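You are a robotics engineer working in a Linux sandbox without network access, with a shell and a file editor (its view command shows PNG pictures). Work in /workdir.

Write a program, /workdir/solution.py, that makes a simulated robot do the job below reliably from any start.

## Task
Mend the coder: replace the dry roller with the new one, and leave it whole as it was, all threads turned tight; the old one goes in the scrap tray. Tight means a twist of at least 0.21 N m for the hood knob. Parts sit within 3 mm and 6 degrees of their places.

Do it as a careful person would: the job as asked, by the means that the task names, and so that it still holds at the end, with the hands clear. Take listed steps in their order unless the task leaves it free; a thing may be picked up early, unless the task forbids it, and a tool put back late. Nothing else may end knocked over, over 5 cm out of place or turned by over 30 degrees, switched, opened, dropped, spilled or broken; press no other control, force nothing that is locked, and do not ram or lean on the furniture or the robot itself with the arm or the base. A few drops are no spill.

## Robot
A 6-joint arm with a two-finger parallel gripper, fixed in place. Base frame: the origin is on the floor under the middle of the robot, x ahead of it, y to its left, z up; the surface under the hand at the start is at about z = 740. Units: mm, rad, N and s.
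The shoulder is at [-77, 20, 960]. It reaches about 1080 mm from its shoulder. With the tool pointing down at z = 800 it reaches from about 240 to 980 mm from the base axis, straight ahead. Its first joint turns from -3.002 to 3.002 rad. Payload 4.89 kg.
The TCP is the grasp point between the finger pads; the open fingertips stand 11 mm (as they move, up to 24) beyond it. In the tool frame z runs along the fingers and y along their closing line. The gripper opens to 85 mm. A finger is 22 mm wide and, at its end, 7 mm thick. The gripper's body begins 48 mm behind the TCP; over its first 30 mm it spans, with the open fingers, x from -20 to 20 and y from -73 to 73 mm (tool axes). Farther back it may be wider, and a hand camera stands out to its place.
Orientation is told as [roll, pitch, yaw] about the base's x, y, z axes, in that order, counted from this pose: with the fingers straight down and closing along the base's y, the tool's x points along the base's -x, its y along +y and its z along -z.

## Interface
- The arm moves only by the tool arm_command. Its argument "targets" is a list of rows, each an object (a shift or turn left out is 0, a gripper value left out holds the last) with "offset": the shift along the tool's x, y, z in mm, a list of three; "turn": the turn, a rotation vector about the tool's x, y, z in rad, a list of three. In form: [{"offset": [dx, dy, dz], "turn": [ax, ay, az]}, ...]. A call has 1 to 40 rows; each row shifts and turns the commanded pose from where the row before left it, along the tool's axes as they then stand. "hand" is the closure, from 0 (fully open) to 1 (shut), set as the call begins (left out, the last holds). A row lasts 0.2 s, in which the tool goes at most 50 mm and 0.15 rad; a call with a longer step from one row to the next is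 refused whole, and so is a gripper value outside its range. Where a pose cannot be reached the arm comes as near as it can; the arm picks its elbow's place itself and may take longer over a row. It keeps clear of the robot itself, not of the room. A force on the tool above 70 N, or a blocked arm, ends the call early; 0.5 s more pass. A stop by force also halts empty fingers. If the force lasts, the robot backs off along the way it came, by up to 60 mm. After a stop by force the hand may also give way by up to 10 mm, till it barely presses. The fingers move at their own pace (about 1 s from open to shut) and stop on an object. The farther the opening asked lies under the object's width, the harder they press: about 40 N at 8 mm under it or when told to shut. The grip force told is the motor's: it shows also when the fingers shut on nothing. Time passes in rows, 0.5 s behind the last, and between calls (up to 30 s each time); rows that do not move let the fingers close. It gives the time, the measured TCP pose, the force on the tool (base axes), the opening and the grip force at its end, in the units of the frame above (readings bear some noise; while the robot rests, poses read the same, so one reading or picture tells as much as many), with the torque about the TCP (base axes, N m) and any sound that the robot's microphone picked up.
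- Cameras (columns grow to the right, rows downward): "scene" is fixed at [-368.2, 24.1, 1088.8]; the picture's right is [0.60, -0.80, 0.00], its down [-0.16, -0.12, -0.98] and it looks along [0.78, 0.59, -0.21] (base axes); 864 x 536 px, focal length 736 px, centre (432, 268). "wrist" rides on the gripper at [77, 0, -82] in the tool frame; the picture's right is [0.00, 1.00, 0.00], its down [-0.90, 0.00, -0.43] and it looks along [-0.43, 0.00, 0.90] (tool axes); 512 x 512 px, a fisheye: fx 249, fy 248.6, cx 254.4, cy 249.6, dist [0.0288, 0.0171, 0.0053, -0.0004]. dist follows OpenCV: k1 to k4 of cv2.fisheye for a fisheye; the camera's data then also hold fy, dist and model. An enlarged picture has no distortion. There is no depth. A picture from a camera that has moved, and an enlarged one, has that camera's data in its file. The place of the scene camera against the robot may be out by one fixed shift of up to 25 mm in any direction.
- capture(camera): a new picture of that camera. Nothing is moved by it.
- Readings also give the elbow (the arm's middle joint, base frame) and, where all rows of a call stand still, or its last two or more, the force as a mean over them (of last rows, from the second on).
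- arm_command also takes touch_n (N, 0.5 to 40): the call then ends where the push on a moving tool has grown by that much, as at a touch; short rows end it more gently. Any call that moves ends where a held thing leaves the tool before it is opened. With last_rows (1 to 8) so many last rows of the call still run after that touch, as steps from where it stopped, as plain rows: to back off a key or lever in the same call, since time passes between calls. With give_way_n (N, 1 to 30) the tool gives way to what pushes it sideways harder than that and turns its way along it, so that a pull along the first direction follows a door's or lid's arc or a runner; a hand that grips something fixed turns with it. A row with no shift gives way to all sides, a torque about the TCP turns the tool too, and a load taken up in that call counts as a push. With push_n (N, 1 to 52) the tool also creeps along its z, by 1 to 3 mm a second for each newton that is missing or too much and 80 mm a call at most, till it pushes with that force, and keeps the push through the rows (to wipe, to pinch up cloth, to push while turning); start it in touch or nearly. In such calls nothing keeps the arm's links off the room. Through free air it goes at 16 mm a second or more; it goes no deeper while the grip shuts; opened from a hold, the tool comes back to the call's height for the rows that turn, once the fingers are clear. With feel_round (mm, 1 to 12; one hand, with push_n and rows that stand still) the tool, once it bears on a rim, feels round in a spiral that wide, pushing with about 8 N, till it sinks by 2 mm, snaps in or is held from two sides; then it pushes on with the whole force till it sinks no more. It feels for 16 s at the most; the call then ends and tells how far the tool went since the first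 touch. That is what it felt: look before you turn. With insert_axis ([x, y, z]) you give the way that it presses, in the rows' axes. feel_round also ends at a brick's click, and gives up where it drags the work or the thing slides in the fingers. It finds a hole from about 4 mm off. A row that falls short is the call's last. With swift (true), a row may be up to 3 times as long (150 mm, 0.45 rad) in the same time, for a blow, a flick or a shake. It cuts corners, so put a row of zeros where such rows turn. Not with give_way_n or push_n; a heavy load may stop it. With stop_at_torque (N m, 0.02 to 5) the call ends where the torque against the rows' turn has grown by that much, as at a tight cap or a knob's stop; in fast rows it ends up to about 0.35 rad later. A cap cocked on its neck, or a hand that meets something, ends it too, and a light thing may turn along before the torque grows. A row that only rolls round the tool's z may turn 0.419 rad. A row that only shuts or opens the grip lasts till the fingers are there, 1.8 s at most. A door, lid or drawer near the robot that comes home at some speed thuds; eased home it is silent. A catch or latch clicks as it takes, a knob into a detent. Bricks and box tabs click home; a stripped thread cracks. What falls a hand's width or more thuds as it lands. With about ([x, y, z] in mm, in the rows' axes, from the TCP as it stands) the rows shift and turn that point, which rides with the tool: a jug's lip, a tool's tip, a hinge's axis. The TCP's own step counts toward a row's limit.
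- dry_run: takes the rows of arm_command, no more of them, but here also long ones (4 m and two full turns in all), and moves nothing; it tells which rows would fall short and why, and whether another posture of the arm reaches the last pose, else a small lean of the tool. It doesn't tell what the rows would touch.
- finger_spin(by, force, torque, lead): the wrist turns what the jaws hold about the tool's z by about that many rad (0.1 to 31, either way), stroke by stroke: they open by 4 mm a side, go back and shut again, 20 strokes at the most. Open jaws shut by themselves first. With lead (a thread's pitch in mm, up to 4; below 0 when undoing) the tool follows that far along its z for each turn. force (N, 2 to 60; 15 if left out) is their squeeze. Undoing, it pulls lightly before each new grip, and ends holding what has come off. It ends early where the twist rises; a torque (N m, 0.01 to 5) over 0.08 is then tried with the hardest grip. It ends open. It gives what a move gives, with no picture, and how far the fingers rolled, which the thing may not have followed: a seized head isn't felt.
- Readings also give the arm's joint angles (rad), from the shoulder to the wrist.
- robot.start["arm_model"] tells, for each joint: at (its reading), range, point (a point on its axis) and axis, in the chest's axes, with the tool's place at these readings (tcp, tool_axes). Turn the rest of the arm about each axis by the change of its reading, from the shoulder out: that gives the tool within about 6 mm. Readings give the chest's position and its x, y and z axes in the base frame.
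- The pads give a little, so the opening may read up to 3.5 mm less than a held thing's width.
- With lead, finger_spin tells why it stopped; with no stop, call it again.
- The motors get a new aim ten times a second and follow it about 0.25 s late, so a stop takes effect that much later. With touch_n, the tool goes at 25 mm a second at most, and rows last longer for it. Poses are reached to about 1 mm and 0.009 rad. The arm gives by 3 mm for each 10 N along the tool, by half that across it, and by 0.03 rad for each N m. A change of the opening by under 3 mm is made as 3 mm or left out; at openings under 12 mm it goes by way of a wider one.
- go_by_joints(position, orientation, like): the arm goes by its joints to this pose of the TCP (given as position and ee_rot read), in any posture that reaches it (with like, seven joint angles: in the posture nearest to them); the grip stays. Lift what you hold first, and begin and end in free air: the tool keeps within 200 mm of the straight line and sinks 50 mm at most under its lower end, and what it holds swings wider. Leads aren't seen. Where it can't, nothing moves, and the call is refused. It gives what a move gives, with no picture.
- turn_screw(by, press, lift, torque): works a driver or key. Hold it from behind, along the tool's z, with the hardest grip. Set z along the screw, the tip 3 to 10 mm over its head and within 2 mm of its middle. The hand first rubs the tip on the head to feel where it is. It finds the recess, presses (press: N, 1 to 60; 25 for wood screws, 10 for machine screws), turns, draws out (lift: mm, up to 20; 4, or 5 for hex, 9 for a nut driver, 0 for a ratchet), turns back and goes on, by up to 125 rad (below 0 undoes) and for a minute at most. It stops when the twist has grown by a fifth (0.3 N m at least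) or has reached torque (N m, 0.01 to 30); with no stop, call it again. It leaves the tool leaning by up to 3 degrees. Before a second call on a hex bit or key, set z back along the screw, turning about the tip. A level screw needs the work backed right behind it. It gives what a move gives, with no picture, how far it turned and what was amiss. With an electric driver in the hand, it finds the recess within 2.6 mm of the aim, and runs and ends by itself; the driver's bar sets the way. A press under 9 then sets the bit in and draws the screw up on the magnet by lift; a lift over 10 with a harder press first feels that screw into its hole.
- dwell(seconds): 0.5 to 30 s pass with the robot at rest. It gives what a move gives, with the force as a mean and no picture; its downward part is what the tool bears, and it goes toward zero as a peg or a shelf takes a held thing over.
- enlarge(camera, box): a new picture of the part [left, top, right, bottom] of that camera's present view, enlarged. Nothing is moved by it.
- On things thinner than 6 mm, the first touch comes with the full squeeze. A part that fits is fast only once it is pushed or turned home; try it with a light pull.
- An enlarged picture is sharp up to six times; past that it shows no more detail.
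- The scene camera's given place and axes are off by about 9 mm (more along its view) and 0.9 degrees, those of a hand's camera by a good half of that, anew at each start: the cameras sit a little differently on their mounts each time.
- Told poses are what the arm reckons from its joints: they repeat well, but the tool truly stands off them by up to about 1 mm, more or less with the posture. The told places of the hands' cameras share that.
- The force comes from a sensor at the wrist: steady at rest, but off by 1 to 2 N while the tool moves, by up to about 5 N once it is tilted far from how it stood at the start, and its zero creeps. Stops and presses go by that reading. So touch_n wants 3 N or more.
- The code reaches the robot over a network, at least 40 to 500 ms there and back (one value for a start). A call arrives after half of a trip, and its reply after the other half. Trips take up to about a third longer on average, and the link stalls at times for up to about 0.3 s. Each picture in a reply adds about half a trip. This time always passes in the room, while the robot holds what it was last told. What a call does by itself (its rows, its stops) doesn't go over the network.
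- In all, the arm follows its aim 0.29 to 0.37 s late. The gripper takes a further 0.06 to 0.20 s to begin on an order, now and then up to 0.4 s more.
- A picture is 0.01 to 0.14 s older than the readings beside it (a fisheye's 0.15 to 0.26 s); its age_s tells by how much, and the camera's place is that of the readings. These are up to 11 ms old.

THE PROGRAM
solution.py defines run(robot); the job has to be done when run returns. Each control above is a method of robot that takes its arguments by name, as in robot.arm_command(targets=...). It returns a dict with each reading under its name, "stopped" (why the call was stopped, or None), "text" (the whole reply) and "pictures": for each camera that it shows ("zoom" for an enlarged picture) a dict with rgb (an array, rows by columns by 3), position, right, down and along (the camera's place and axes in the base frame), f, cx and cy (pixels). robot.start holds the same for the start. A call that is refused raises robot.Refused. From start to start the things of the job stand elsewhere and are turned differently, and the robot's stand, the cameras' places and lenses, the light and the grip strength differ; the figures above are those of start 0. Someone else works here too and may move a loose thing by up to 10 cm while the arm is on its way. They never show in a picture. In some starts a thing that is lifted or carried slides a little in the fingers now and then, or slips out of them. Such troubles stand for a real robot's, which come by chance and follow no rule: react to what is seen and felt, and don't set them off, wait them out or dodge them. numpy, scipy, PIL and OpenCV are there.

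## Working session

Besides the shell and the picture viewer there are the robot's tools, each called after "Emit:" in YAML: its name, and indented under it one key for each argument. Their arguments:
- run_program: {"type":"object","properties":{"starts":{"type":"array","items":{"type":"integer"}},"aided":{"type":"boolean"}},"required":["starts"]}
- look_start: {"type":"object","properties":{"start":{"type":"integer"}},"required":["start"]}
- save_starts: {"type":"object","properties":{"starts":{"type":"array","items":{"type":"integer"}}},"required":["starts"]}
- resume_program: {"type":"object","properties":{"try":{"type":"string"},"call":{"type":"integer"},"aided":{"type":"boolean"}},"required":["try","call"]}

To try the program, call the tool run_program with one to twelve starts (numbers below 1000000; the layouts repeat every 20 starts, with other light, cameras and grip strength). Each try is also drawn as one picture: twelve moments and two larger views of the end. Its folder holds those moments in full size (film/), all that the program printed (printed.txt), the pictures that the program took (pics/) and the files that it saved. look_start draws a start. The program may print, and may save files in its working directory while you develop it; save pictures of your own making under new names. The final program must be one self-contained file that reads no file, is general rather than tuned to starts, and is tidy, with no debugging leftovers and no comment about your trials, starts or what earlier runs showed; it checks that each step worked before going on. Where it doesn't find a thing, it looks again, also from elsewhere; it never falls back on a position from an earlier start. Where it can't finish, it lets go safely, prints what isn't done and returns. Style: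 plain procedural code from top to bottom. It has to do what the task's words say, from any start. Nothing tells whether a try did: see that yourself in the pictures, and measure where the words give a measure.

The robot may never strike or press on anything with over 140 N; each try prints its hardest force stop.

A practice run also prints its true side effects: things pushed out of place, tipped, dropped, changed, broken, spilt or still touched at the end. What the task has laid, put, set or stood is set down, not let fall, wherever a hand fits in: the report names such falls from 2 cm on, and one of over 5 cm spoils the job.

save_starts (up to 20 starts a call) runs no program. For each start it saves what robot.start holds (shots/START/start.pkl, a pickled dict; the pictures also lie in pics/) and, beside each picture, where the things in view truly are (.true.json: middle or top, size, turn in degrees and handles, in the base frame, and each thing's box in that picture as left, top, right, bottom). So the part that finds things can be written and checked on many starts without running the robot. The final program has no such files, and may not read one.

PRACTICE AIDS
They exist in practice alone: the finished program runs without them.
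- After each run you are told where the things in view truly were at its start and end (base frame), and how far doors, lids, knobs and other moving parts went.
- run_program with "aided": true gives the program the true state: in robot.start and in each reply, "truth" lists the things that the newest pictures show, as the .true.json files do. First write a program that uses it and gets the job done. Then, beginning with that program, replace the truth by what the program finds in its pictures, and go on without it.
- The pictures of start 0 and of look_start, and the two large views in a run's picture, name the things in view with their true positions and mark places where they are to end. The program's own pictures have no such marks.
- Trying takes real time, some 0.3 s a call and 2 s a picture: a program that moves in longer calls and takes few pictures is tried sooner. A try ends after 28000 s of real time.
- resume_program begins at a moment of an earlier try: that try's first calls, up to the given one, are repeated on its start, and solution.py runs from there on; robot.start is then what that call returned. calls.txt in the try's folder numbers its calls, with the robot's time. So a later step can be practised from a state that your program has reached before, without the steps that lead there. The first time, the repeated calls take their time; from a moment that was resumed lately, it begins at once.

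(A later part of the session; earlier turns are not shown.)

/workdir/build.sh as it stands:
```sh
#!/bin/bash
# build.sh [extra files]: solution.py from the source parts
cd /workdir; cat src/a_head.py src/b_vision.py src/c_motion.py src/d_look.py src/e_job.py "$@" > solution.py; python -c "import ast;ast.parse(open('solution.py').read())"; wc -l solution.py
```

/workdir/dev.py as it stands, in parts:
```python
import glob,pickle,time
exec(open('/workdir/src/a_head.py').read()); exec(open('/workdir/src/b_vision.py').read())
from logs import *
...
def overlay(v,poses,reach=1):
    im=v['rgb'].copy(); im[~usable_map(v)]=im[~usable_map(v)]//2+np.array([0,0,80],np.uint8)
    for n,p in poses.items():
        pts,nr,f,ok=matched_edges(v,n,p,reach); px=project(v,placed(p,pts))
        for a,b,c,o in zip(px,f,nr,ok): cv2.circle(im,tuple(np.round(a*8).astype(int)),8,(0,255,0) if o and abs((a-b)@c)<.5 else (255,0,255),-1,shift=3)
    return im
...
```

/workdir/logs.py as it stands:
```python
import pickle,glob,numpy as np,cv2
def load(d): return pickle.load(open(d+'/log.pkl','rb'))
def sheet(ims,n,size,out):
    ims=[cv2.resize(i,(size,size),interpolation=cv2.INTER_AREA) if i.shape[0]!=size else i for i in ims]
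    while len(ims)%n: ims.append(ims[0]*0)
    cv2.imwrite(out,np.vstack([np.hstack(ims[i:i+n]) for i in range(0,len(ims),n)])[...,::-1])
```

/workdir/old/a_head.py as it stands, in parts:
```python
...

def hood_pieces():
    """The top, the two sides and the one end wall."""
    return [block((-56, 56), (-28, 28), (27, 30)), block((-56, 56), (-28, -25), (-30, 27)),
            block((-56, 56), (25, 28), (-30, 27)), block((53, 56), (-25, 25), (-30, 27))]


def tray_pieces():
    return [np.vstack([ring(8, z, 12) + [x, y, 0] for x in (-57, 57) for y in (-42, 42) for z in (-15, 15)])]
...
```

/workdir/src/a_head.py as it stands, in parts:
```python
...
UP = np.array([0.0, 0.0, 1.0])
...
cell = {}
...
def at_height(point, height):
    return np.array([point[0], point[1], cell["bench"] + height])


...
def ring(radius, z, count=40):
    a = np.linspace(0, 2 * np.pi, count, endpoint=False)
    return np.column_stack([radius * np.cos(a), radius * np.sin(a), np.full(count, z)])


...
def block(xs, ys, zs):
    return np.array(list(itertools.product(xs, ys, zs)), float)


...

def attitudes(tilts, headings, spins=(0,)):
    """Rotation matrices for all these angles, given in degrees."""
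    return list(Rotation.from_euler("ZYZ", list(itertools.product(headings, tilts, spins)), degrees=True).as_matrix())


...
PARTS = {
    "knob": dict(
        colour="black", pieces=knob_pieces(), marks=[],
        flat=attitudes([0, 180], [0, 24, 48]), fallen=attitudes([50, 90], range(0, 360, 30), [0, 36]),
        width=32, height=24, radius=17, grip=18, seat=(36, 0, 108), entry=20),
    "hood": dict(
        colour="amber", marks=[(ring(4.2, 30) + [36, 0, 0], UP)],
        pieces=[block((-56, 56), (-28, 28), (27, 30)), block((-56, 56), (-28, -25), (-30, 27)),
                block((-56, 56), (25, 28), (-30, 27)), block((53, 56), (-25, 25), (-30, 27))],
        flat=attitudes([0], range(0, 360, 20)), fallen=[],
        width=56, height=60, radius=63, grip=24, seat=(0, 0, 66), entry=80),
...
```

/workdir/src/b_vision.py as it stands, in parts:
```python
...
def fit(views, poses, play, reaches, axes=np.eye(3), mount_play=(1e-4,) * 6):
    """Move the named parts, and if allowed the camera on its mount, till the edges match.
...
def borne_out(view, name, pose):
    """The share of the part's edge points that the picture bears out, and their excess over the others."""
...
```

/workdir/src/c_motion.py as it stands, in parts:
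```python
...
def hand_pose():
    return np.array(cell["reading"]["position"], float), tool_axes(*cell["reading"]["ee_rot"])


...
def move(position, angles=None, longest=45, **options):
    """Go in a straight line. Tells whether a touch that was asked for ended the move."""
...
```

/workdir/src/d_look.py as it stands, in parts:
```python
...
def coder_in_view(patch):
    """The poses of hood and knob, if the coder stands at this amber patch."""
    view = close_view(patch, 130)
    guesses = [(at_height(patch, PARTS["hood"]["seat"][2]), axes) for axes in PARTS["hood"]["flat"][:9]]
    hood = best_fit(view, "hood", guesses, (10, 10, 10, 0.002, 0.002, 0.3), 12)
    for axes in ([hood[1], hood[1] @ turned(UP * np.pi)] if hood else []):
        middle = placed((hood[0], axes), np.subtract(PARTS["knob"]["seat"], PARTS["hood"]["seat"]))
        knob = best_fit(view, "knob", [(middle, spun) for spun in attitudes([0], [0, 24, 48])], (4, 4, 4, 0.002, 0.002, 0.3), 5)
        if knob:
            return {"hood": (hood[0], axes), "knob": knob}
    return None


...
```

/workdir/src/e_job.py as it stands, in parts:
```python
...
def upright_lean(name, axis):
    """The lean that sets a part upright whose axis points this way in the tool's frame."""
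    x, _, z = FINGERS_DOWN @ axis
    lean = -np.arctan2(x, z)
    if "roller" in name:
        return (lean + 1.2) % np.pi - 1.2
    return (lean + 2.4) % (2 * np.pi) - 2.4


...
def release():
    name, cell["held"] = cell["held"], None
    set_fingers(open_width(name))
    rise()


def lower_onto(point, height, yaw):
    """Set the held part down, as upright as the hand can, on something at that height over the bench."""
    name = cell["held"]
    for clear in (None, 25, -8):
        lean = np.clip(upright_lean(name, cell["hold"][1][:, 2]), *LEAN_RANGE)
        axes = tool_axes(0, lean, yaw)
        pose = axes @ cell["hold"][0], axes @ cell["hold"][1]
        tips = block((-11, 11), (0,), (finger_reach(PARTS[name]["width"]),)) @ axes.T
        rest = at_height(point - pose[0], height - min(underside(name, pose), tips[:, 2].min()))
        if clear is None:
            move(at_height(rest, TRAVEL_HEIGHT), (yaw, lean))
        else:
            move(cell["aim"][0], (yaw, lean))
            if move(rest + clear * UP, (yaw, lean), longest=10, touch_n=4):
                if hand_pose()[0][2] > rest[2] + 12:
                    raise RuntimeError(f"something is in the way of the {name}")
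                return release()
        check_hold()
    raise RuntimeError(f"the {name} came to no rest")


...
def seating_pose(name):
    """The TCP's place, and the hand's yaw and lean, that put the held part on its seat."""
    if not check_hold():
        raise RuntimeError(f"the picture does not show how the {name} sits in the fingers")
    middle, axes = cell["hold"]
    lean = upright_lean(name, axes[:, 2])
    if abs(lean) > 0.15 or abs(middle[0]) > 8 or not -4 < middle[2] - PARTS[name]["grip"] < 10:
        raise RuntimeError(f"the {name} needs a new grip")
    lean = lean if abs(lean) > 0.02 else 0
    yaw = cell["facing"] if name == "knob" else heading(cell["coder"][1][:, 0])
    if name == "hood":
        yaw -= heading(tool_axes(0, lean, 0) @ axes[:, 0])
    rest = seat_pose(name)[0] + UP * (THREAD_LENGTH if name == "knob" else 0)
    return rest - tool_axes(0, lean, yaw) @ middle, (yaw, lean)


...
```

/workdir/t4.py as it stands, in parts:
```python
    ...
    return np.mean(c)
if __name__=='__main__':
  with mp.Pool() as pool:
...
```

```bash
cd /workdir && cat > vw.py <<'E'
exec(open('/workdir/dev.py').read())
import sys
d=sys.argv[1]; W=pickle.load(open(d+'/views.pkl','rb'))
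def get(e):
    cell.update(e['cell']); v=dict(e['v'],maps={}); v['rgb']=cv2.imdecode(e['v']['rgb'],1); return v
if __name__=='__main__':
  want=[int(a) for a in sys.argv[2:]]; ims=[]
  for e in W:
    if e['n'] not in want: continue
    v=get(e); n,G,a,r=e['fits'][-1]
    if r is None:
        reaches=[x for x in (12,8,5,3,2,1,.6) if x<=a[1]]
        P=[fit([v],{n:g},a[0],reaches,*a[2:])[0][n] for g in G] or [None]; r=max(P,key=lambda p:borne_out(v,n,p)[0]) if G else None
    im=overlay(v,{n:r} if r else {}); cv2.putText(im,f"{e['n']} {n} {borne_out(v,n,r)[0] if r else 0:.2f} {'' if e['fits'][-1][3] else 'FAILED'}",(5,25),0,.7,(255,0,0),2); ims.append(im)
  sheet(ims,min(3,len(ims)),512,'w/a.png')
E
head -95 runs/016_start0/log.txt | sed 's/truth.*//' | cut -c1-230
```

```text
measure_coder
      1 capture  
      3 arm_command {'hand': 0.0} t 3.7 [397.6, 588.9, 1050.0] [0.0, -0.002, 1.054] F [0.47, 0.38, 0.07] T [-0.06, -0.08, 0.01] w 85.2 j7 -0.202 
      4 capture  
   patches -> [[362.0, 620.0, 836.0]]
      6 arm_command {} t 6.0 [361.7, 620.3, 1050.0] [0.002, -0.001, 1.114] F [-0.27, 0.24, 0.18] T [0.0, -0.07, 0.0] w 85.2 j7 -0.192 
      7 enlarge [146, 94, 358, 306] 
   fit hood 9 from [362.1 619.8 806. ][0. 0. 0.] -> None  0.2s
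      9 arm_command {} t 9.3 [362.2, 619.7, 1050.0] [0.002, -0.002, 1.916] F [0.06, 0.16, -0.01] T [-0.02, 0.02, -0.01] w 85.2 j7 -0.995 
      10 enlarge [147, 95, 358, 306] 
   fit hood 9 from [362.1 619.8 806. ][0. 0. 0.] -> None  0.2s
      12 arm_command {} t 13.8 [362.1, 619.6, 1050.0] [0.002, -0.002, 0.321] F [-0.29, 0.23, 0.05] T [-0.03, -0.05, 0.0] w 85.2 j7 0.602 
      13 enlarge [147, 94, 359, 306] 
   fit hood 9 from [362.1 619.8 806. ][0. 0. 0.] -> [368.3 625.  806.1][179.6  -0.   -0. ] 0.72 0.2s
   fit knob 3 from [332.3 625.2 848.1][0. 0. 0.] -> None  0.1s
   fit knob 3 from [404.3 624.7 848.1][0. 0. 0.] -> None  0.1s
      14 dry_run short
      15 dry_run short
      17 arm_command {'hand': 0.0} t 17.7 [410.4, 770.6, 1049.6] [-0.005, 0.0, 1.143] F [-0.57, 0.01, 0.7] T [-0.04, -0.03, 0.01] w 85.2 j7 -0.157 
      18 capture  
   patches -> [[378.0, 622.0, 836.0]]
      20 arm_command {} t 20.4 [377.7, 621.7, 1049.7] [-0.004, 0.004, 1.098] F [-0.22, -0.14, -0.47] T [-0.08, -0.01, 0.0] w 85.2 j7 -0.19 
      21 enlarge [147, 96, 359, 307] 
   fit hood 9 from [378.3 621.6 806. ][0. 0. 0.] -> [378.1 620.5 805.8][-0.6  0.   0. ] 0.84 0.2s
   fit knob 3 from [414.1 620.1 847.8][0. 0. 0.] -> [415.5 620.8 845.2][52.5 -0.  -0. ] 0.72 0.1s
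      23 arm_command {} t 25.6 [338.3, 621.0, 925.8] [0.002, -0.003, 3.133] F [-0.19, 0.17, -0.04] T [-0.02, -0.02, 0.02] w 85.2 j7 -2.182 
      24 enlarge [139, 76, 366, 303] 
      26 arm_command {} t 32.0 [417.8, 620.5, 925.5] [0.004, -0.002, -0.01] F [-0.76, 0.31, 0.23] T [-0.06, -0.13, 0.0] w 85.2 j7 0.869 
      27 enlarge [138, 77, 365, 303] 
      29 arm_command {} t 36.3 [378.9, 660.4, 925.6] [0.002, -0.002, 1.557] F [-0.01, 0.07, 0.03] T [-0.01, -0.02, 0.01] w 85.2 j7 -0.62 
      30 enlarge [139, 76, 366, 303] 
      31 arm_command {'hand': 1.0} t 38.6 [420.3, 620.0, 924.8] [0.0, 0.0, 1.559] F [0.21, -0.12, 0.02] T [-0.09, -0.01, 0.01] w 0.0 j7 -0.702 
      32 arm_command {'touch_n': 4} t 41.5 [420.4, 620.3, 883.5] [0.0, 0.0, 1.559] F [0.2, 0.2, 1.2] T [-0.02, 0.01, 0.02] w 0.0 j7 -0.702 ['stopped in row 6: TOUCH']
      33 arm_command {} t 43.0 [420.3, 620.3, 924.7] [0.002, 0.0, 1.559] F [-0.32, -0.1, -0.17] T [-0.01, -0.02, -0.01] w 0.0 j7 -0.702 
   felt_top -> 859.82
   coder [384.5 620.2 739.8][-0.5  0.   0. ] [-2.23  1.56  1.69 -0.   -0.01 -0.01]
take_off knob
locate knob
      35 arm_command {'hand': 0.0} t 44.9 [420.3, 620.4, 924.6] [0.002, 0.0, 1.559] F [-0.12, 0.11, -0.69] T [0.0, 0.01, 0.0] w 83.2 j7 -0.702 
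      36 enlarge [199, 187, 317, 305] 
   fit knob 1 from [420.7 619.9 847.8][53.7  0.   0. ] -> [420.7 620.3 847.8][53. -0. -0.] 0.78 0.1s
take knob [420.7 620.3 847.8][53. -0. -0.]
   choose_grip -> [1.56,0]
      37 arm_command {'hand': 0.34} t 46.9 [420.3, 620.4, 924.6] [0.002, 0.0, 1.559] F [-0.14, 0.1, -0.71] T [-0.01, 0.0, -0.01] w 56.4 j7 -0.702 
      38 arm_command {'touch_n': 4} t 48.6 [421.0, 619.8, 915.4] [0.002, 0.0, 1.567] F [-0.18, 0.2, 0.25] T [-0.04, -0.03, 0.03] w 56.4 j7 -0.712 
      39 enlarge [197, 191, 321, 315] 
   fit knob 1 from [420.7 620.3 847.8][53. -0. -0.] -> [420.7 620.3 847.8][52.9 -0.  -0. ] 0.81 0.1s
      40 arm_command {'touch_n': 4} t 50.9 [420.7, 620.0, 900.9] [0.002, 0.0, 1.567] F [-0.01, 0.04, 0.09] T [0.02, 0.01, 0.02] w 56.4 j7 -0.71 
      41 enlarge [192, 196, 326, 331] 
   fit knob 1 from [420.7 620.3 847.8][52.9 -0.  -0. ] -> [420.4 620.5 847.8][53.4 -0.  -0. ] 0.81 0.1s
      42 arm_command {'touch_n': 4} t 54.0 [421.0, 620.4, 865.9] [-0.003, -0.003, 1.562] F [-0.05, 0.24, 0.19] T [-0.03, 0.0, 0.02] w 56.4 j7 -0.705 
      43 enlarge [178, 214, 344, 380] 
   fit knob 1 from [420.4 620.5 847.8][53.4 -0.  -0. ] -> [420.5 621.  847.8][53.2 -0.  -0. ] 0.91 0.1s
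      44 finger_spin {'by': -25, 'force': 20, 'lead': -1.25} t 125.0 [420.1, 620.0, 870.1] [-0.009, -0.01, -2.807] F [0.0, -0.17, -0.36] T [0.03, -0.01, 0.01] w 48.4 j7 -2.623 ['fingers rolled: -14.486', 'strokes: 6']
      45 arm_command {} t 126.6 [420.2, 620.2, 869.0] [-0.003, 0.002, -2.807] F [-0.05, -0.05, -0.4] T [0.0, -0.01, 0.0] w 48.4 j7 -2.62 
      46 finger_spin {'by': -25, 'force': 20, 'lead': -1.25} t 193.2 [419.8, 620.1, 871.7] [-0.004, -0.003, -2.81] F [-0.18, 0.2, -0.17] T [-0.03, -0.09, 0.01] w 48.4 j7 -2.618 ['fingers rolled: -12.566', 'strokes: 5']
      47 arm_command {} t 194.8 [420.2, 619.3, 872.0] [-0.004, -0.003, -2.81] F [-0.35, 0.28, -0.09] T [-0.05, -0.04, 0.0] w 48.4 j7 -2.62 
      48 finger_spin {'by': -25, 'force': 20, 'lead': -1.25} t 258.8 [419.3, 619.7, 880.2] [-0.007, -0.003, -2.81] F [-0.2, -0.1, -0.7] T [0.0, -0.02, 0.0] w 32.5 j7 -2.62 ['fingers rolled: -12.566', 'strokes: 5', 'stopped: it has
      49 arm_command {} t 261.1 [419.6, 619.7, 900.6] [0.0, 0.0, -2.81] F [0.1, -0.08, -0.58] T [0.01, 0.02, -0.01] w 32.5 j7 -2.616 
      50 arm_command {} t 262.6 [419.6, 619.8, 925.0] [0.0, 0.0, -2.81] F [-0.49, 0.07, -0.42] T [-0.07, -0.06, 0.0] w 32.5 j7 -2.616 
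park
      52 arm_command {} t 266.9 [384.5, 620.3, 925.0] [0.002, 0.0, 1.567] F [-0.02, -0.1, -0.5] T [0.03, 0.04, 0.0] w 32.5 j7 -0.672 
      53 enlarge [177, 214, 343, 380] 
   fit knob 1 from [384.3 620.2 906.9][179.8  -0.1   0. ] -> [385.2 620.8 905.4][-163.9   -0.1    0.2] 0.88 0.0s
   hold True [-0.5 -0.7 19.6] lean -0.3
      54 capture  
lower_onto [372.9  481.6  739.82] 0 1.04
      56 arm_command {} t 270.1 [372.5, 481.2, 924.7] [0.002, 0.0, 1.039] F [-0.28, -0.74, -0.52] T [-0.02, -0.04, 0.02] w 32.5 j7 -0.279 
      57 enlarge [176, 214, 340, 378] 
   fit knob 1 from [373.4 481.3 905.1][165.8  -0.1   0.2] -> [373.5 481.7 905.2][166.2  -0.2   0.3] 0.97 0.0s
   hold True [-0.9 -0.6 19.5] lean -0.4
      58 arm_command {} t 272.0 [372.4, 481.4, 924.7] [-0.002, -0.009, 1.038] F [-0.11, 0.05, -0.4] T [-0.02, -0.01, 0.01] w 32.5 j7 -0.279 
      59 arm_command {'touch_n': 4} t 278.5 [371.8, 481.0, 796.5] [-0.002, -0.009, 1.038] F [-0.25, 0.05, -0.45] T [-0.01, -0.03, 0.03] w 32.5 j7 -0.279 
      60 enlarge [176, 215, 340, 378] 
   fit knob 1 from [372.9 481.6 777. ][166.2   0.2  -0.1] -> [372.8 481.8 776.6][166.4   0.1   0.1] 1.00 0.0s
   hold True [-1.  -0.4 19.9] lean -0.5
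      61 arm_command {} t 280.4 [371.8, 481.0, 796.5] [-0.002, -0.009, 1.038] F [-0.25, 0.1, -0.36] T [0.0, -0.05, 0.03] w 32.5 j7 -0.279 
      62 arm_command {'touch_n': 4} t 282.5 [372.3, 481.6, 772.2] [0.005, -0.012, 1.039] F [0.3, 0.3, 0.4] T [-0.01, 0.04, 0.02] w 32.5 j7 -0.283 ['stopped in row 5: TOUCH']
      63 arm_command {'hand': 0.34} t 284.2 [372.3, 481.5, 772.2] [0.007, -0.012, 1.038] F [0.08, 0.0, 0.11] T [0.02, 0.0, 0.02] w 56.4 j7 -0.283 
      64 arm_command {} t 286.3 [371.8, 479.0, 925.5] [0.005, -0.012, 1.039] F [-0.36, -0.46, 0.02] T [0.02, -0.01, -0.01] w 56.4 j7 -0.284 
take_off hood
locate hood
      66 arm_command {'hand': 0.0} t 288.7 [384.6, 620.6, 925.1] [0.003, 0.0, 1.559] F [-0.26, 0.34, -0.01] T [0.06, 0.0, 0.0] w 85.2 j7 -0.663 
      67 enlarge [156, 123, 360, 327] 
   fit hood 1 from [384.5 620.2 805.8][-0.5  0.   0. ] -> [384.9 620.8 805.9][-0.5 -0.  -0. ] 0.94 0.0s
take hood [384.9 620.8 805.9][-0.5 -0.  -0. ]
   choose_grip -> [-0.01,0]
      68 arm_command {'hand': 0.06} t 292.8 [384.6, 620.5, 925.2] [0.002, 0.0, -0.005] F [0.07, -0.1, -0.53] T [0.03, 0.0, 0.01] w 80.4 j7 0.901 
      69 arm_command {'touch_n': 4} t 295.1 [385.6, 620.4, 899.9] [0.002, 0.0, -0.005] F [-0.01, -0.2, 0.11] T [0.04, -0.02, 0.02] w 80.4 j7 0.899 
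      70 enlarge [145, 122, 373, 350] 
   fit hood 1 from [384.9 620.8 805.9][-0.5 -0.  -0. ] -> [384.6 620.  805.8][-0.5 -0.  -0. ] 0.97 0.0s
      71 arm_command {'touch_n': 4} t 298.2 [384.4, 619.3, 864.5] [0.002, 0.0, -0.005] F [-0.01, -0.3, -0.05] T [0.01, 0.0, 0.03] w 80.4 j7 0.901 
      72 capture  
   fit hood 1 from [384.6 620.  805.8][-0.5 -0.  -0. ] -> [384.9 620.  805.8][-0.5 -0.  -0. ] 0.88 0.0s
      73 arm_command {'touch_n': 4} t 301.2 [385.1, 620.3, 830.2] [0.002, 0.0, -0.014] F [-0.25, -0.07, -0.09] T [0.0, -0.04, 0.03] w 80.4 j7 0.908 
```

```bash
cd /workdir && sed -n 96,100p runs/016_start0/log.txt | sed 's/truth.*//' | cut -c1-230; python vw.py runs/016_start0 7 13 21 70 72 74
```

```text
      74 capture  
   fit hood 1 from [384.9 620.  805.8][-0.5 -0.  -0. ] -> None  0.0s
   fit hood 1 from [384.9 620.  805.8][-0.5 -0.  -0. ] -> None  0.0s
!! take the hood is no longer where it was
!! take_off the hood is no longer where it was
```

View /workdir/w/a.png

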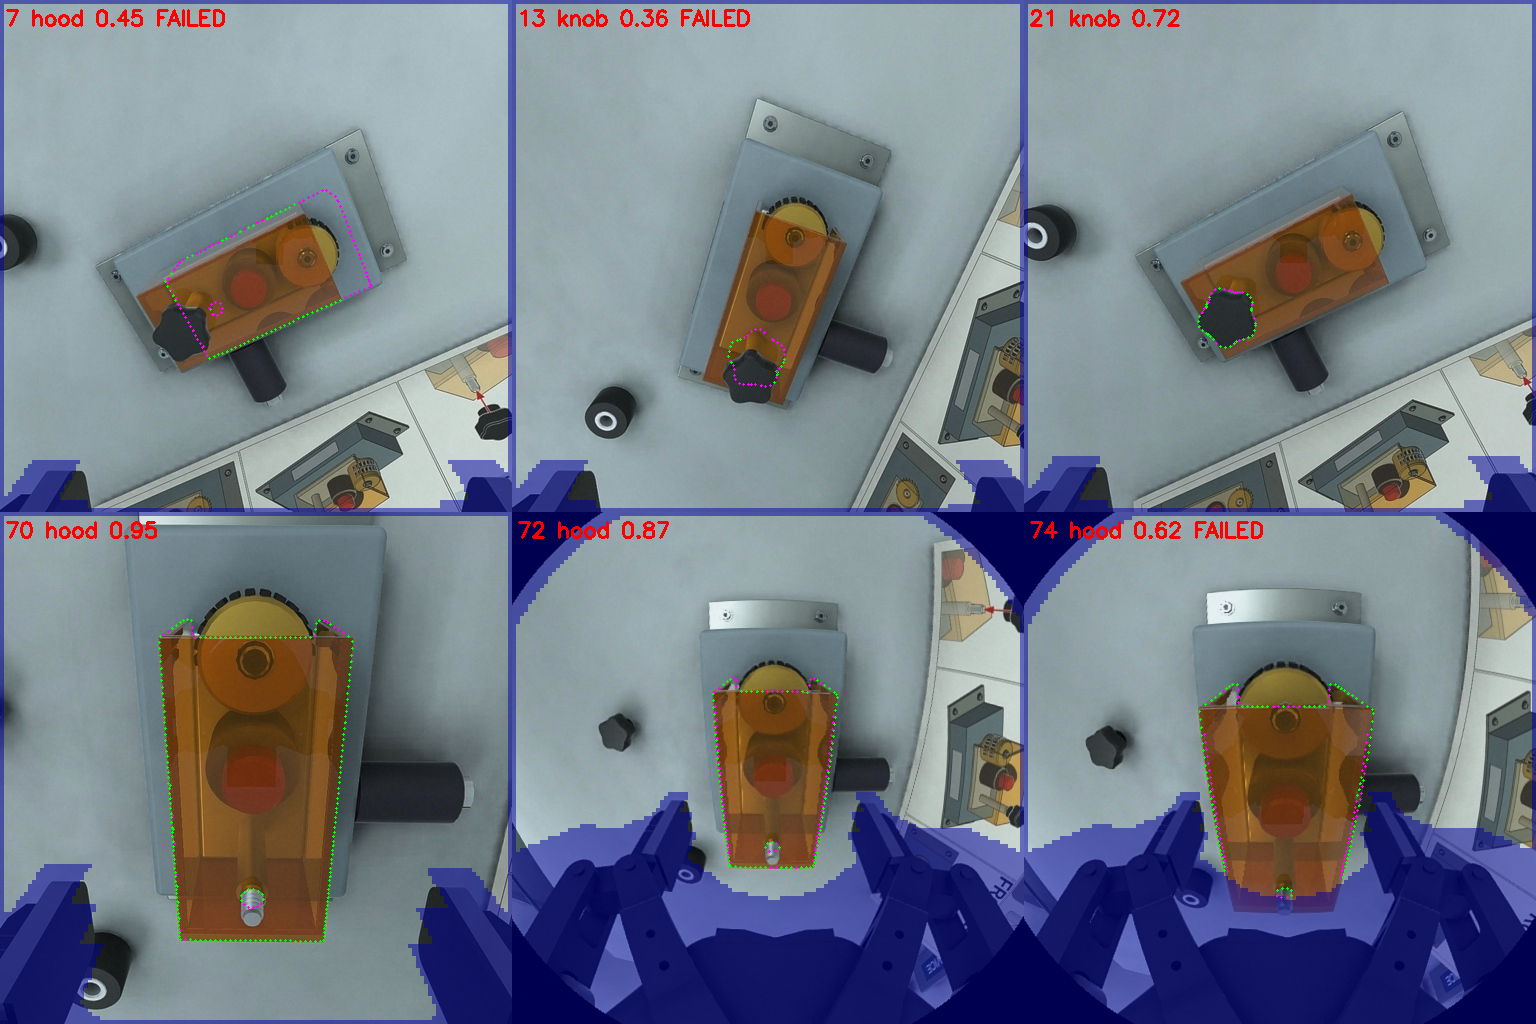

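```bash
cd /workdir && python - <<'E'
def rep(f,a,b):
    s=open(f).read(); assert s.count(a)==1,(f,a,s.count(a)); open(f,'w').write(s.replace(a,b))
rep('src/a_head.py','''        colour="amber", marks=[(ring(4.2, 30) + [36, 0, 0], UP)],
        pieces=[block((-56, 56), (-28, 28), (27, 30)), block((-56, 56), (-28, -25), (-30, 27)),
                block((-56, 56), (25, 28), (-30, 27)), block((53, 56), (-25, 25), (-30, 27))],
''','''        colour="amber", pieces=hood_pieces(), marks=[(ring(4.2, 30) + [36, 0, 0], UP)],
''')
rep('src/a_head.py','''def attitudes(''','''def hood_pieces():
    """The top, the two sides and the one end wall."""
    xs, ys, zs = np.linspace(-56, 56, 9), np.linspace(-28, 28, 5), (-30, 0, 30)
    return [block(xs, ys, (30,)), block(xs, (-28, -25), zs), block(xs, (25, 28), zs), block((53, 56), ys, zs)]


def attitudes(''')
rep('src/d_look.py','''    guesses = [(at_height(patch, PARTS["hood"]["seat"][2]), axes) for axes in PARTS["hood"]["flat"][:9]]
''','''    guesses = [(at_height(patch, PARTS["hood"]["seat"][2]) + shift * axes[:, 0], axes)
               for axes in attitudes([0], range(0, 180, 20)) for shift in (-18, 0, 18)]
''')
rep('src/e_job.py','''            move(cell["aim"][0], (yaw, lean))
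            if move(rest + clear * UP, (yaw, lean), longest=10, touch_n=4):
                if hand_pose()[0][2] > rest[2] + 12:
                    raise RuntimeError(f"something is in the way of the {name}")
                return release()
''','''XX''')
rep('src/e_job.py','''        else:
XX''','''        elif move(rest + clear * UP, (yaw, lean), longest=10, touch_n=4):
            if hand_pose()[0][2] > rest[2] + 12:
                raise RuntimeError(f"something is in the way of the {name}")
            return release()
''')
rep('src/e_job.py','''    if "roller" in name:
        return (lean + 1.2) % np.pi - 1.2
    return (lean + 2.4) % (2 * np.pi) - 2.4
''','''    lean = (lean + 1.2) % np.pi - 1.2 if "roller" in name else (lean + 2.4) % (2 * np.pi) - 2.4
    return lean if abs(lean) > 0.025 else 0.0
''')
rep('src/e_job.py','''    lean = lean if abs(lean) > 0.02 else 0
''','')
E
cat > ed.py <<'E'
def rep(f,a,b):
    f='/workdir/src/'+{'a':'a_head','b':'b_vision','c':'c_motion','d':'d_look','e':'e_job'}[f]+'.py'
    s=open(f).read(); assert s.count(a)==1,(f,a,s.count(a)); open(f,'w').write(s.replace(a,b))
E
./build.sh harness.py
```

```text
1073 solution.py
```

Emit:
run_program:
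  starts: [0]
  aided: true

```text
start 0: the program ran to its end; ended at 781 s after 262 calls; force stops 0; side effects: none; picture: runs/017_start0/film.png
truly, at the start (base frame, mm): new roller middle [535.0, 526.0, 756.0], turned 106.0 degrees; amber hood middle [384.0, 620.0, 806.0], turned 0.0 degrees; hood knob middle [420.0, 620.0, 848.0], turned 0.0 degrees; scrap tray top [65.0, 576.0, 744.0], turned 38.0 degrees; scrap tray middle [65.0, 576.0, 755.0], turned 38.0 degrees
truly, at the end (base frame, mm): amber hood middle [385.0, 620.0, 806.0], turned 0.0 degrees; hood knob middle [420.0, 620.0, 848.0], turned -55.0 degrees; dry roller middle [67.0, 576.0, 760.0], turned 129.0 degrees; scrap tray top [65.0, 576.0, 744.0], turned 38.0 degrees; leaflet middle [410.0, 856.0, 873.0], turned 2.0 degrees; scrap tray middle [65.0, 576.0, 755.0], turned 38.0 degrees
The coder is mended.
```

```bash
cd /workdir && sed -n '/^take_off hood/,$p' runs/017_start0/log.txt | sed 's/truth.*//' | grep -v "enlarge\|capture" | cut -c1-210 | awk '/arm_command/ && !/TOUCH|heard|feel/ {next} {print}'; ls runs/017_start0; du -sh runs/017_start0
```

```text
take_off hood
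locate hood
   fit hood 1 from [384.5 620.2 805.8][-0.5  0.   0. ] -> [385.2 620.8 805.9][-0.5 -0.  -0. ] 0.95 0.1s
take hood [385.2 620.8 805.9][-0.5 -0.  -0. ]
   choose_grip -> [-0.01,0]
   fit hood 1 from [385.2 620.8 805.9][-0.5 -0.  -0. ] -> [385.4 620.1 805.9][-0.5 -0.  -0. ] 0.90 0.0s
   fit hood 1 from [385.4 620.1 805.9][-0.5 -0.  -0. ] -> [385.6 620.  805.9][-0.5 -0.  -0. ] 0.91 0.1s
   fit hood 1 from [385.6 620.  805.9][-0.5 -0.  -0. ] -> [384.5 620.1 806. ][-0.5 -0.  -0. ] 0.93 0.0s
park
   fit hood 1 from [384.7 619.4 900.4][89.1 -0.   0. ] -> [385.  618.4 897.8][89.1  0.2  0. ] 0.94 0.0s
   hold True [ 1.8 -0.2 26.7] lean 0.0
lower_onto [206.3  489.4  739.82] 0 2.09
   fit hood 1 from [205.8 489.5 898. ][119.1   0.3   0.1] -> [206.6 489.7 898. ][118.9   0.6   0.1] 0.92 0.0s
   hold True [ 2.1 -1.  26.7] lean 0.0
   fit hood 1 from [206.1 489.7 796.6][118.9   0.6  -0. ] -> [205.8 489.5 796.2][118.7   0.7  -0. ] 0.92 0.0s
   hold True [ 2.1 -0.6 27.1] lean 0.0
      71 arm_command {'touch_n': 4} t 306.1 [204.6, 491.8, 799.2] [0.002, 0.0, 2.082] F [0.0, 0.0, 0.2] T [0.06, 0.02, 0.02] w 56.0 j7 -1.061 ['stopped in row 4: TOUCH']
take_off cap
locate cap
   fit cap 1 from [378.5 620.3 821.8][-0.5  0.   0. ] -> [378.7 620.7 821.9][-0.4  0.  -0. ] 1.00 0.0s
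take cap [378.7 620.7 821.9][-0.4  0.  -0. ]
   choose_grip -> [-0.01,0]
   fit cap 1 from [378.7 620.7 821.9][-0.4  0.  -0. ] -> [378.9 619.7 821.9][-0.1  0.  -0. ] 1.00 0.0s
   fit cap 1 from [378.9 619.7 821.9][-0.1  0.  -0. ] -> [378.7 620.  822. ][ 0.2  0.  -0. ] 1.00 0.0s
   fit cap 1 from [378.7 620.  822. ][ 0.2  0.  -0. ] -> [378.8 620.  822.1][ 1.  0. -0.] 0.97 0.0s
      85 arm_command {} t 329.2 [379.1, 619.9, 860.9] [0.002, -0.003, -0.009] F [0.03, -0.14, -0.36] T [0.02, 0.03, 0.0] w 22.0 j7 0.911 ['heard: pop']
park
   fit cap 1 from [384.5 619.1 905.5][91.1  0.3  0. ] -> [385.1 618.5 906.3][90.5  0.2 -0. ] 0.92 0.0s
   hold True [ 1.2 -0.6 18.4] lean 0.0
lower_onto [438.4  475.5  739.82] 0 0.51
   fit cap 1 from [438.4 475.6 907.2][30.7 -0.  -0.5] -> [438.3 476.2 906.8][30.1  0.  -0.5] 0.92 0.0s
   hold True [ 1.  -0.1 18.8] lean 0.0
   fit cap 1 from [438.9 476.8 772.8][29.6  0.1 -0. ] -> [439.1 477.2 772.7][29.   0.1 -0. ] 0.90 0.0s
   hold True [ 0.6  0.2 18.9] lean 0.0
      96 arm_command {'touch_n': 4} t 348.3 [439.5, 476.3, 766.5] [0.002, -0.002, 0.511] F [0.3, -0.3, 0.6] T [0.07, 0.04, 0.02] w 22.0 j7 0.166 ['stopped in row 5: TOUCH']
scrap dry roller
locate tray
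   patches -> [[64.0, 582.0, 761.0], [332.0, 642.0, 761.0]]
   fit tray 9 from [331.2 644.9 754.8][0. 0. 0.] -> None  0.2s
   fit tray 9 from [ 58.3 583.2 754.8][0. 0. 0.] -> None  0.2s
   fit tray 36 from [331.2 644.9 754.8][0. 0. 0.] -> None  0.7s
   fit tray 9 from [ 58.3 583.2 754.8][0. 0. 0.] -> [ 59.2 582.  748.1][38.   0.  -0.4] 0.80 0.2s
   fit tray 1 from [ 59.2 582.  748.1][38.   0.  -0.4] -> None  0.0s
   fit tray 1 from [ 59.2 582.  748.1][38.   0.  -0.4] -> [ 65.6 576.7 755.2][37.7 -0.7 -0.1] 1.00 0.0s
locate dry roller
   fit dry roller 1 from [378.5 620.3 797.8][-0.5  0.   0. ] -> [378.9 620.6 797.8][-1.2 -0.   0. ] 0.94 0.0s
take dry roller [378.9 620.6 797.8][-1.2 -0.   0. ]
   choose_grip -> [-0.01,0]
   fit dry roller 1 from [378.9 620.6 797.8][-1.2 -0.   0. ] -> [378.7 619.9 797.8][-2.3 -0.   0. ] 0.87 0.0s
   fit dry roller 1 from [378.7 619.9 797.8][-2.3 -0.   0. ] -> [379.  619.9 797.9][-2.4 -0.   0. ] 0.85 0.0s
   fit dry roller 1 from [379.  619.9 797.9][-2.4 -0.   0. ] -> [379.1 620.2 797.9][-2.8 -0.   0. ] 0.70 0.0s
locate tray
   fit tray 1 from [ 65.6 576.7 755.2][37.7 -0.7 -0.1] -> [ 65.4 577.3 755.2][37.7 -0.7 -0.1] 0.88 0.0s
lower_onto [ 65.41 577.27 755.23] 4 2.23
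   fit dry roller 1 from [ 65.2 577.3 907.8][125.2  -0.3   0.4] -> [ 65.6 577.3 912.3][-35.2   1.3 159.7] 0.97 0.0s
   hold True [-0.  -0.6 13. ] lean 0.0
   fit dry roller 1 from [ 66.2 577.  784.2][-34.7   1.3 159.7] -> [ 65.5 577.7 783.9][-43.1   2.  165.4] 0.99 0.0s
   hold True [-1.  -0.4 13.3] lean 2.1
      127 arm_command {'touch_n': 4} t 399.6 [65.5, 577.2, 772.3] [-0.004, 0.024, 2.234] F [-0.3, -0.4, 0.0] T [0.06, -0.03, 0.02] w 36.0 j7 -0.899 ['stopped in row 5: TOUCH']
locate tray
   fit tray 1 from [ 65.4 577.3 755.2][37.7 -0.7 -0.1] -> [ 65.2 577.3 755.2][37.7 -0.7 -0.1] 0.98 0.0s
locate dry roller
   fit dry roller 1 from [ 65.4 578.  759. ][122.3  -0.7   0. ] -> [ 67.5 577.  759. ][123.   -0.7   0. ] 0.77 0.0s
put_on new roller
locate new roller
   patches -> [[245.0, 842.0, 762.0], [268.0, 938.0, 762.0], [335.0, 482.0, 762.0], [413.0, 702.0, 762.0], [535.0, 525.0, 762.0]]
   fit new roller 1 from [414.1 706.4 755.3][0. 0. 0.] -> None  0.0s
   fit new roller 1 from [333.7 481.5 755.3][0. 0. 0.] -> None  0.0s
   fit new roller 1 from [538.1 526.2 755.3][0. 0. 0.] -> [536.9 525.6 755.3][ 3.4 -0.   0. ] 1.00 0.0s
   fit new roller 1 from [536.9 525.6 755.3][ 3.4 -0.   0. ] -> [535.9 527.  755.3][ 5.1 -0.   0. ] 1.00 0.0s
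take new roller [535.9 527.  755.3][ 5.1 -0.   0. ]
   choose_grip -> [2.61,0]
   fit new roller 1 from [535.9 527.  755.3][ 5.1 -0.   0. ] -> [535.  526.8 755.4][ 4.7 -0.   0. ] 1.00 0.0s
   fit new roller 1 from [535.  526.8 755.4][ 4.7 -0.   0. ] -> [534.6 526.8 755.4][ 4.2 -0.   0. ] 1.00 0.0s
   fit new roller 1 from [534.6 526.8 755.4][ 4.2 -0.   0. ] -> [534.3 526.6 755.5][ 4.4 -0.   0. ] 0.89 0.0s
seat new roller
   fit new roller 1 from [533.8 526.7 907.1][ 4.4 -0.   0. ] -> [535.4 526.9 907.8][-31.7   0.9  36.7] 0.96 0.0s
   hold True [ 0.8 -0.6 16.4] lean 0.0
   seating_pose -> [[379.38 620.84 814.19],[-0.01,0.00]]
   fit new roller 1 from [378.  619.7 847.3][158.3   1.   57. ] -> [378.3 620.1 847.1][162.3   1.2  53.1] 0.93 0.0s
   hold True [ 0.5 -0.2 16.6] lean 0.0
   seating_pose -> [[379.08 620.45 814.4 ],[-0.01,0.00]]
      162 arm_command {'touch_n': 5} t 449.9 [378.9, 620.0, 814.9] [0.007, -0.002, -0.005] F [-0.6, 0.0, 0.6] T [0.02, -0.1, 0.02] w 36.0 j7 0.908 ['stopped in row 7: TOUCH']
   fit new roller 1 from [378.5 620.3 797.8][-0.5  0.   0. ] -> [378.9 619.9 797.8][-1. -0. -0.] 0.91 0.0s
put_on cap
locate cap
   fit cap 1 from [438.9 476.2 747.6][29.   0.1 -0. ] -> [439.4 476.4 747.6][29.2  0.1 -0. ] 0.94 0.0s
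take cap [439.4 476.4 747.6][29.2  0.1 -0. ]
   choose_grip -> [2.35,0]
   fit cap 1 from [439.4 476.4 747.6][29.2  0.1 -0. ] -> [438.7 476.1 747.7][29.1  0.1 -0. ] 0.96 0.0s
   fit cap 1 from [438.7 476.1 747.7][29.1  0.1 -0. ] -> [438.8 476.1 747.7][29.2  0.1 -0. ] 0.97 0.0s
   fit cap 1 from [438.8 476.1 747.7][29.2  0.1 -0. ] -> [438.5 475.9 747.7][29.5  0.1 -0. ] 0.95 0.0s
seat cap
   fit cap 1 from [438.1 476.8 905.9][29.5  0.1 -0. ] -> [438.7 477.  906.2][29.3  0.1 -0. ] 0.95 0.0s
   hold True [-0.3 -0.6 18.4] lean 0.0
   seating_pose -> [[378.23 620.85 840.26],[-0.01,0.00]]
   fit cap 1 from [378.4 619.9 837.9][-105.7   -0.1   -0.1] -> [379.  620.5 838.2][-105.3   -0.2   -0.2] 0.93 0.0s
   hold True [-0.9  0.  18.1] lean 0.0
   seating_pose -> [[377.63 620.25 839.92],[-0.01,0.00]]
      188 arm_command {'touch_n': 5} t 491.8 [377.6, 620.2, 841.2] [-0.003, 0.0, -0.007] F [-1.3, 0.0, -2.0] T [-0.02, -0.01, 0.02] w 21.6 j7 0.913 ['heard: snap', 'stopped in row 4: TOUCH']
   fit cap 1 from [378.5 620.3 821.8][-0.5  0.   0. ] -> [378.5 620.  821.9][-0.2  0.   0. ] 1.00 0.0s
      195 arm_command {'touch_n': 12} t 502.9 [378.7, 620.5, 852.7] [0.0, 0.002, -0.009] F [0.3, 0.0, 1.2] T [0.04, 0.02, 0.01] w 0.0 j7 0.911 ['stopped in row 9: TOUCH']
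   felt_top -> 829.02
put_on hood
locate hood
   fit hood 1 from [206.1 490.2 772.1][118.7   0.6  -0. ] -> [205.7 490.4 772.1][118.5   0.6  -0. ] 0.79 0.0s
take hood [205.7 490.4 772.1][118.5   0.6  -0. ]
   choose_grip -> [2.07,0]
   fit hood 1 from [205.7 490.4 772.1][118.5   0.6  -0. ] -> [206.7 490.6 772.1][118.9   0.6  -0. ] 0.78 0.0s
   fit hood 1 from [206.7 490.6 772.1][118.9   0.6  -0. ] -> [206.9 490.6 772.2][118.9   0.5  -0. ] 0.69 0.0s
   fit hood 1 from [206.9 490.6 772.2][118.9   0.5  -0. ] -> None  0.0s
   fit hood 1 from [206.9 490.6 772.2][118.9   0.5  -0. ] -> [205.7 490.2 770.8][118.7  -0.2   0. ] 0.95 0.0s
seat hood
   fit hood 1 from [205.8 490.1 899.5][118.8  -0.1   0.5] -> [207.  491.4 899.6][119.4  -0.6   0.5] 0.89 0.0s
   hold True [-0.3 -0.2 25.1] lean 0.0
   seating_pose -> [[384.28 620.39 830.93],[-0.03,0.00]]
   fit hood 1 from [384.3 620.8 886.3][-0.5 -0.6  0. ] -> [384.6 620.9 885.9][-1.  -0.3  0. ] 0.77 0.0s
   hold True [-0.5 -0.  25.5] lean 0.0
   seating_pose -> [[384.03 620.25 831.28],[-0.02,0.00]]
      217 arm_command {'touch_n': 5} t 540.5 [384.1, 621.0, 845.7] [0.007, 0.002, -0.017] F [0.1, -0.5, -1.0] T [0.06, 0.01, 0.0] w 56.4 j7 0.913 ['stopped in row 8: TOUCH']
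      218 arm_command {'push_n': 12, 'feel_round': 5} t 543.4 [383.8, 620.5, 831.9] [0.0, 0.012, -0.012] F [-1.51, -1.85, 4.34] T [0.15, 0.15, -0.02] w 56.4 j7 0.906 ['the tool went since the first touch: [-0.2
   fit hood 1 from [384.5 620.2 805.8][-0.5  0.   0. ] -> [385.9 620.4 805.8][-0.5 -0.  -0. ] 0.91 0.0s
      225 arm_command {'touch_n': 4} t 554.4 [386.0, 620.6, 859.5] [-0.002, 0.0, -0.012] F [0.0, -0.1, 0.6] T [0.07, -0.02, 0.02] w 0.0 j7 0.908 ['stopped in row 9: TOUCH']
   felt_top -> 835.82
put_on knob
locate knob
   fit knob 1 from [332.6 480.2 752.7][165.9  -0.2   0.3] -> [333.3 480.  752.7][166.3  -0.2   0.3] 0.83 0.1s
take knob [333.3 480.  752.7][166.3  -0.2   0.3]
   choose_grip -> [1.56,0]
   fit knob 1 from [333.3 480.  752.7][166.3  -0.2   0.3] -> [333.4 479.9 752.7][166.1  -0.2   0.3] 0.82 0.0s
   fit knob 1 from [333.4 479.9 752.7][166.1  -0.2   0.3] -> [333.2 479.5 752.7][166.4  -0.2   0.3] 0.83 0.0s
   fit knob 1 from [333.2 479.5 752.7][166.4  -0.2   0.3] -> [333.2 479.7 752.7][166.9  -0.2   0.3] 0.87 0.0s
seat knob
   fit knob 1 from [332.8 479.4 906.2][166.9  -0.2   0.3] -> [333.8 479.6 906.4][167.2  -0.2   0.4] 0.87 0.1s
   hold True [-0.3 -0.6 18.4] lean 0.0
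   seating_pose -> [[419.98 619.59 873.23],[1.56,0.00]]
   fit knob 1 from [420.8 619.9 874.5][167.2  -0.2   0.4] -> [420.7 619.7 874.9][166.9  -0.1   0.7] 0.89 0.1s
   hold True [-0.1 -0.4 18. ] lean 0.0
   seating_pose -> [[420.09 619.79 872.79],[1.56,0.00]]
      247 arm_command {'touch_n': 5} t 588.4 [420.0, 620.1, 874.4] [0.005, 0.004, 1.562] F [0.4, 0.3, 1.2] T [0.06, 0.03, 0.03] w 32.5 j7 -0.707 ['stopped in row 4: TOUCH']
tighten_knob
      250 finger_spin {'by': 25, 'force': 20, 'lead': 1.25, 'torque': 0.35} t 660.8 [419.7, 620.2, 869.2] [0.011, 0.004, -1.756] F [-0.07, 0.16, -0.21] T [0.02, -0.02, 0.0] w 48.4 j7 2.615 ['fingers rolled: 19.
      252 finger_spin {'by': 25, 'force': 20, 'lead': 1.25, 'torque': 0.35} t 729.5 [419.6, 620.3, 865.9] [0.002, 0.012, -1.752] F [-0.09, -0.05, -0.16] T [0.02, -0.01, 0.01] w 48.4 j7 2.609 ['fingers rolled: 1
      254 finger_spin {'by': 25, 'force': 20, 'lead': 1.25, 'torque': 0.35} t 768.1 [420.0, 620.4, 865.3] [-0.004, 0.007, 0.88] F [0.12, -0.09, 0.19] T [0.0, 0.02, 0.0] w 48.4 j7 -0.021 ['fingers rolled: 3.159'
   fit knob 1 from [420.5 619.9 847.8][-0.5  0.   0. ] -> [420.9 620.3 847.8][-2.3  0.   0. ] 0.83 0.0s
      260 arm_command {'touch_n': 4} t 777.5 [420.8, 620.1, 883.6] [0.0, -0.004, 0.88] F [0.1, 0.6, 1.5] T [-0.03, -0.02, 0.02] w 0.0 j7 -0.023 ['stopped in row 6: TOUCH']
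   felt_top -> 859.92
calls.txt
film
film.png
log.txt
pics
printed.txt
solution.py
views.pkl
33M	runs/017_start0
```

View /workdir/runs/017_start0/film.png

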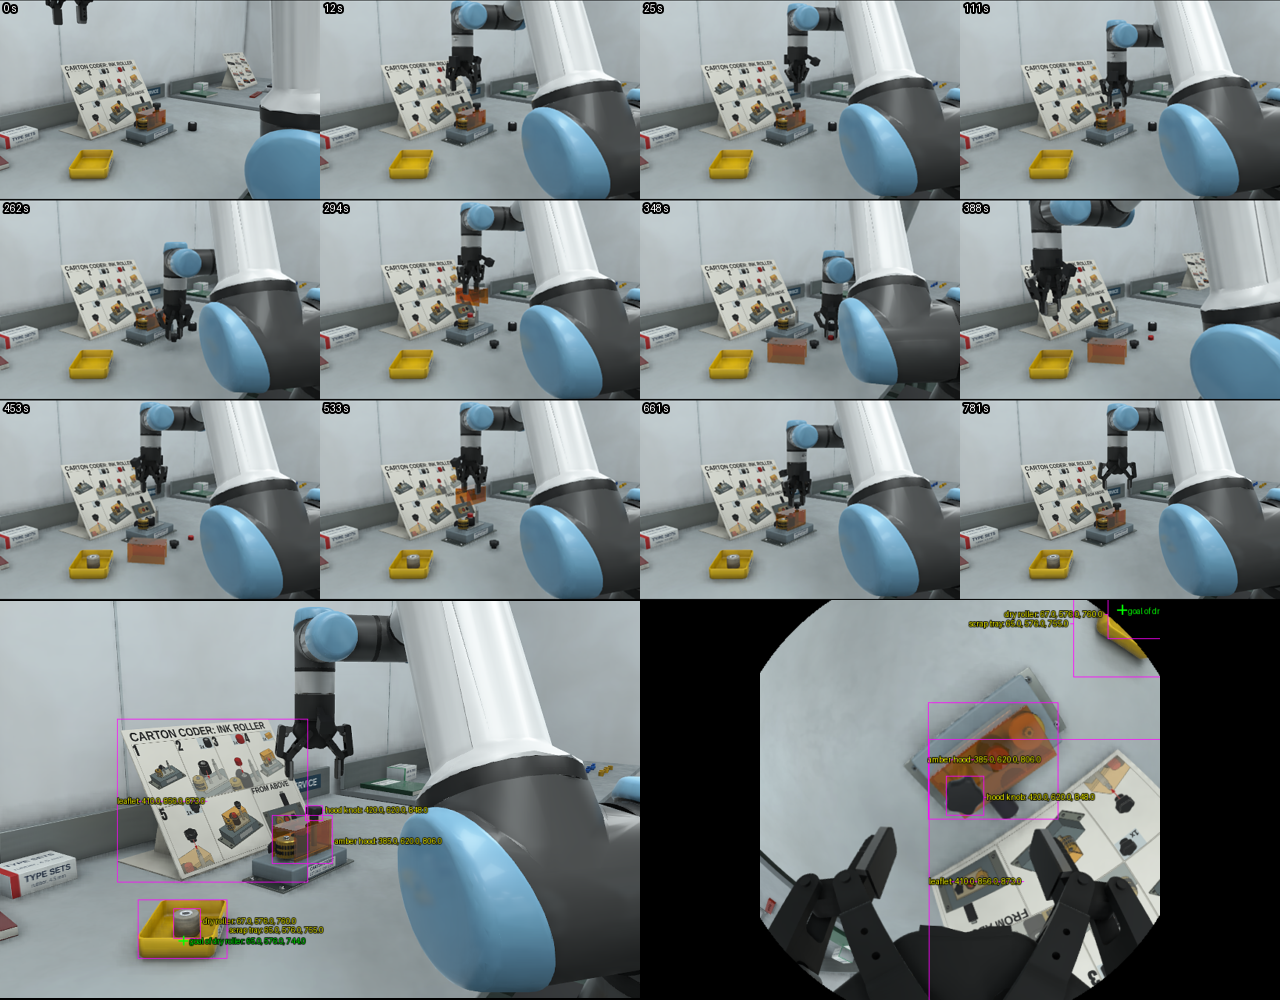

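```bash
cd /workdir && awk '/enlarge|capture/ {n=$1} /fit (dry|tray|hood)/ {print n,$2,$3,$(NF-1)}' runs/017_start0/log.txt | tr '\n' ';'; python vw.py runs/017_start0 70 102 116 121 133 199 206 211 215
```

```text
7 hood 27 0.90;51 hood 1 0.95;54 hood 1 0.90;56 hood 1 0.91;58 hood 1 0.93;64 hood 1 0.94;68 hood 1 0.92;70 hood 1 0.92;102 tray 9 None;103 tray 9 None;103 tray 36 None;103 tray 9 0.80;106 tray 1 None;106 tray 1 1.00;109 dry roller 0.94;112 dry roller 0.87;114 dry roller 0.85;116 dry roller 0.70;122 tray 1 0.88;124 dry roller 0.97;126 dry roller 0.99;132 tray 1 0.98;135 dry roller 0.77;199 hood 1 0.79;204 hood 1 0.78;206 hood 1 0.69;208 hood 1 None;208 hood 1 0.95;212 hood 1 0.89;215 hood 1 0.77;223 hood 1 0.91;
```

```bash
cd /workdir && python vw.py runs/017_start0 70 103 116 122 135 199 206 212 215
```

```text
(no output)
```

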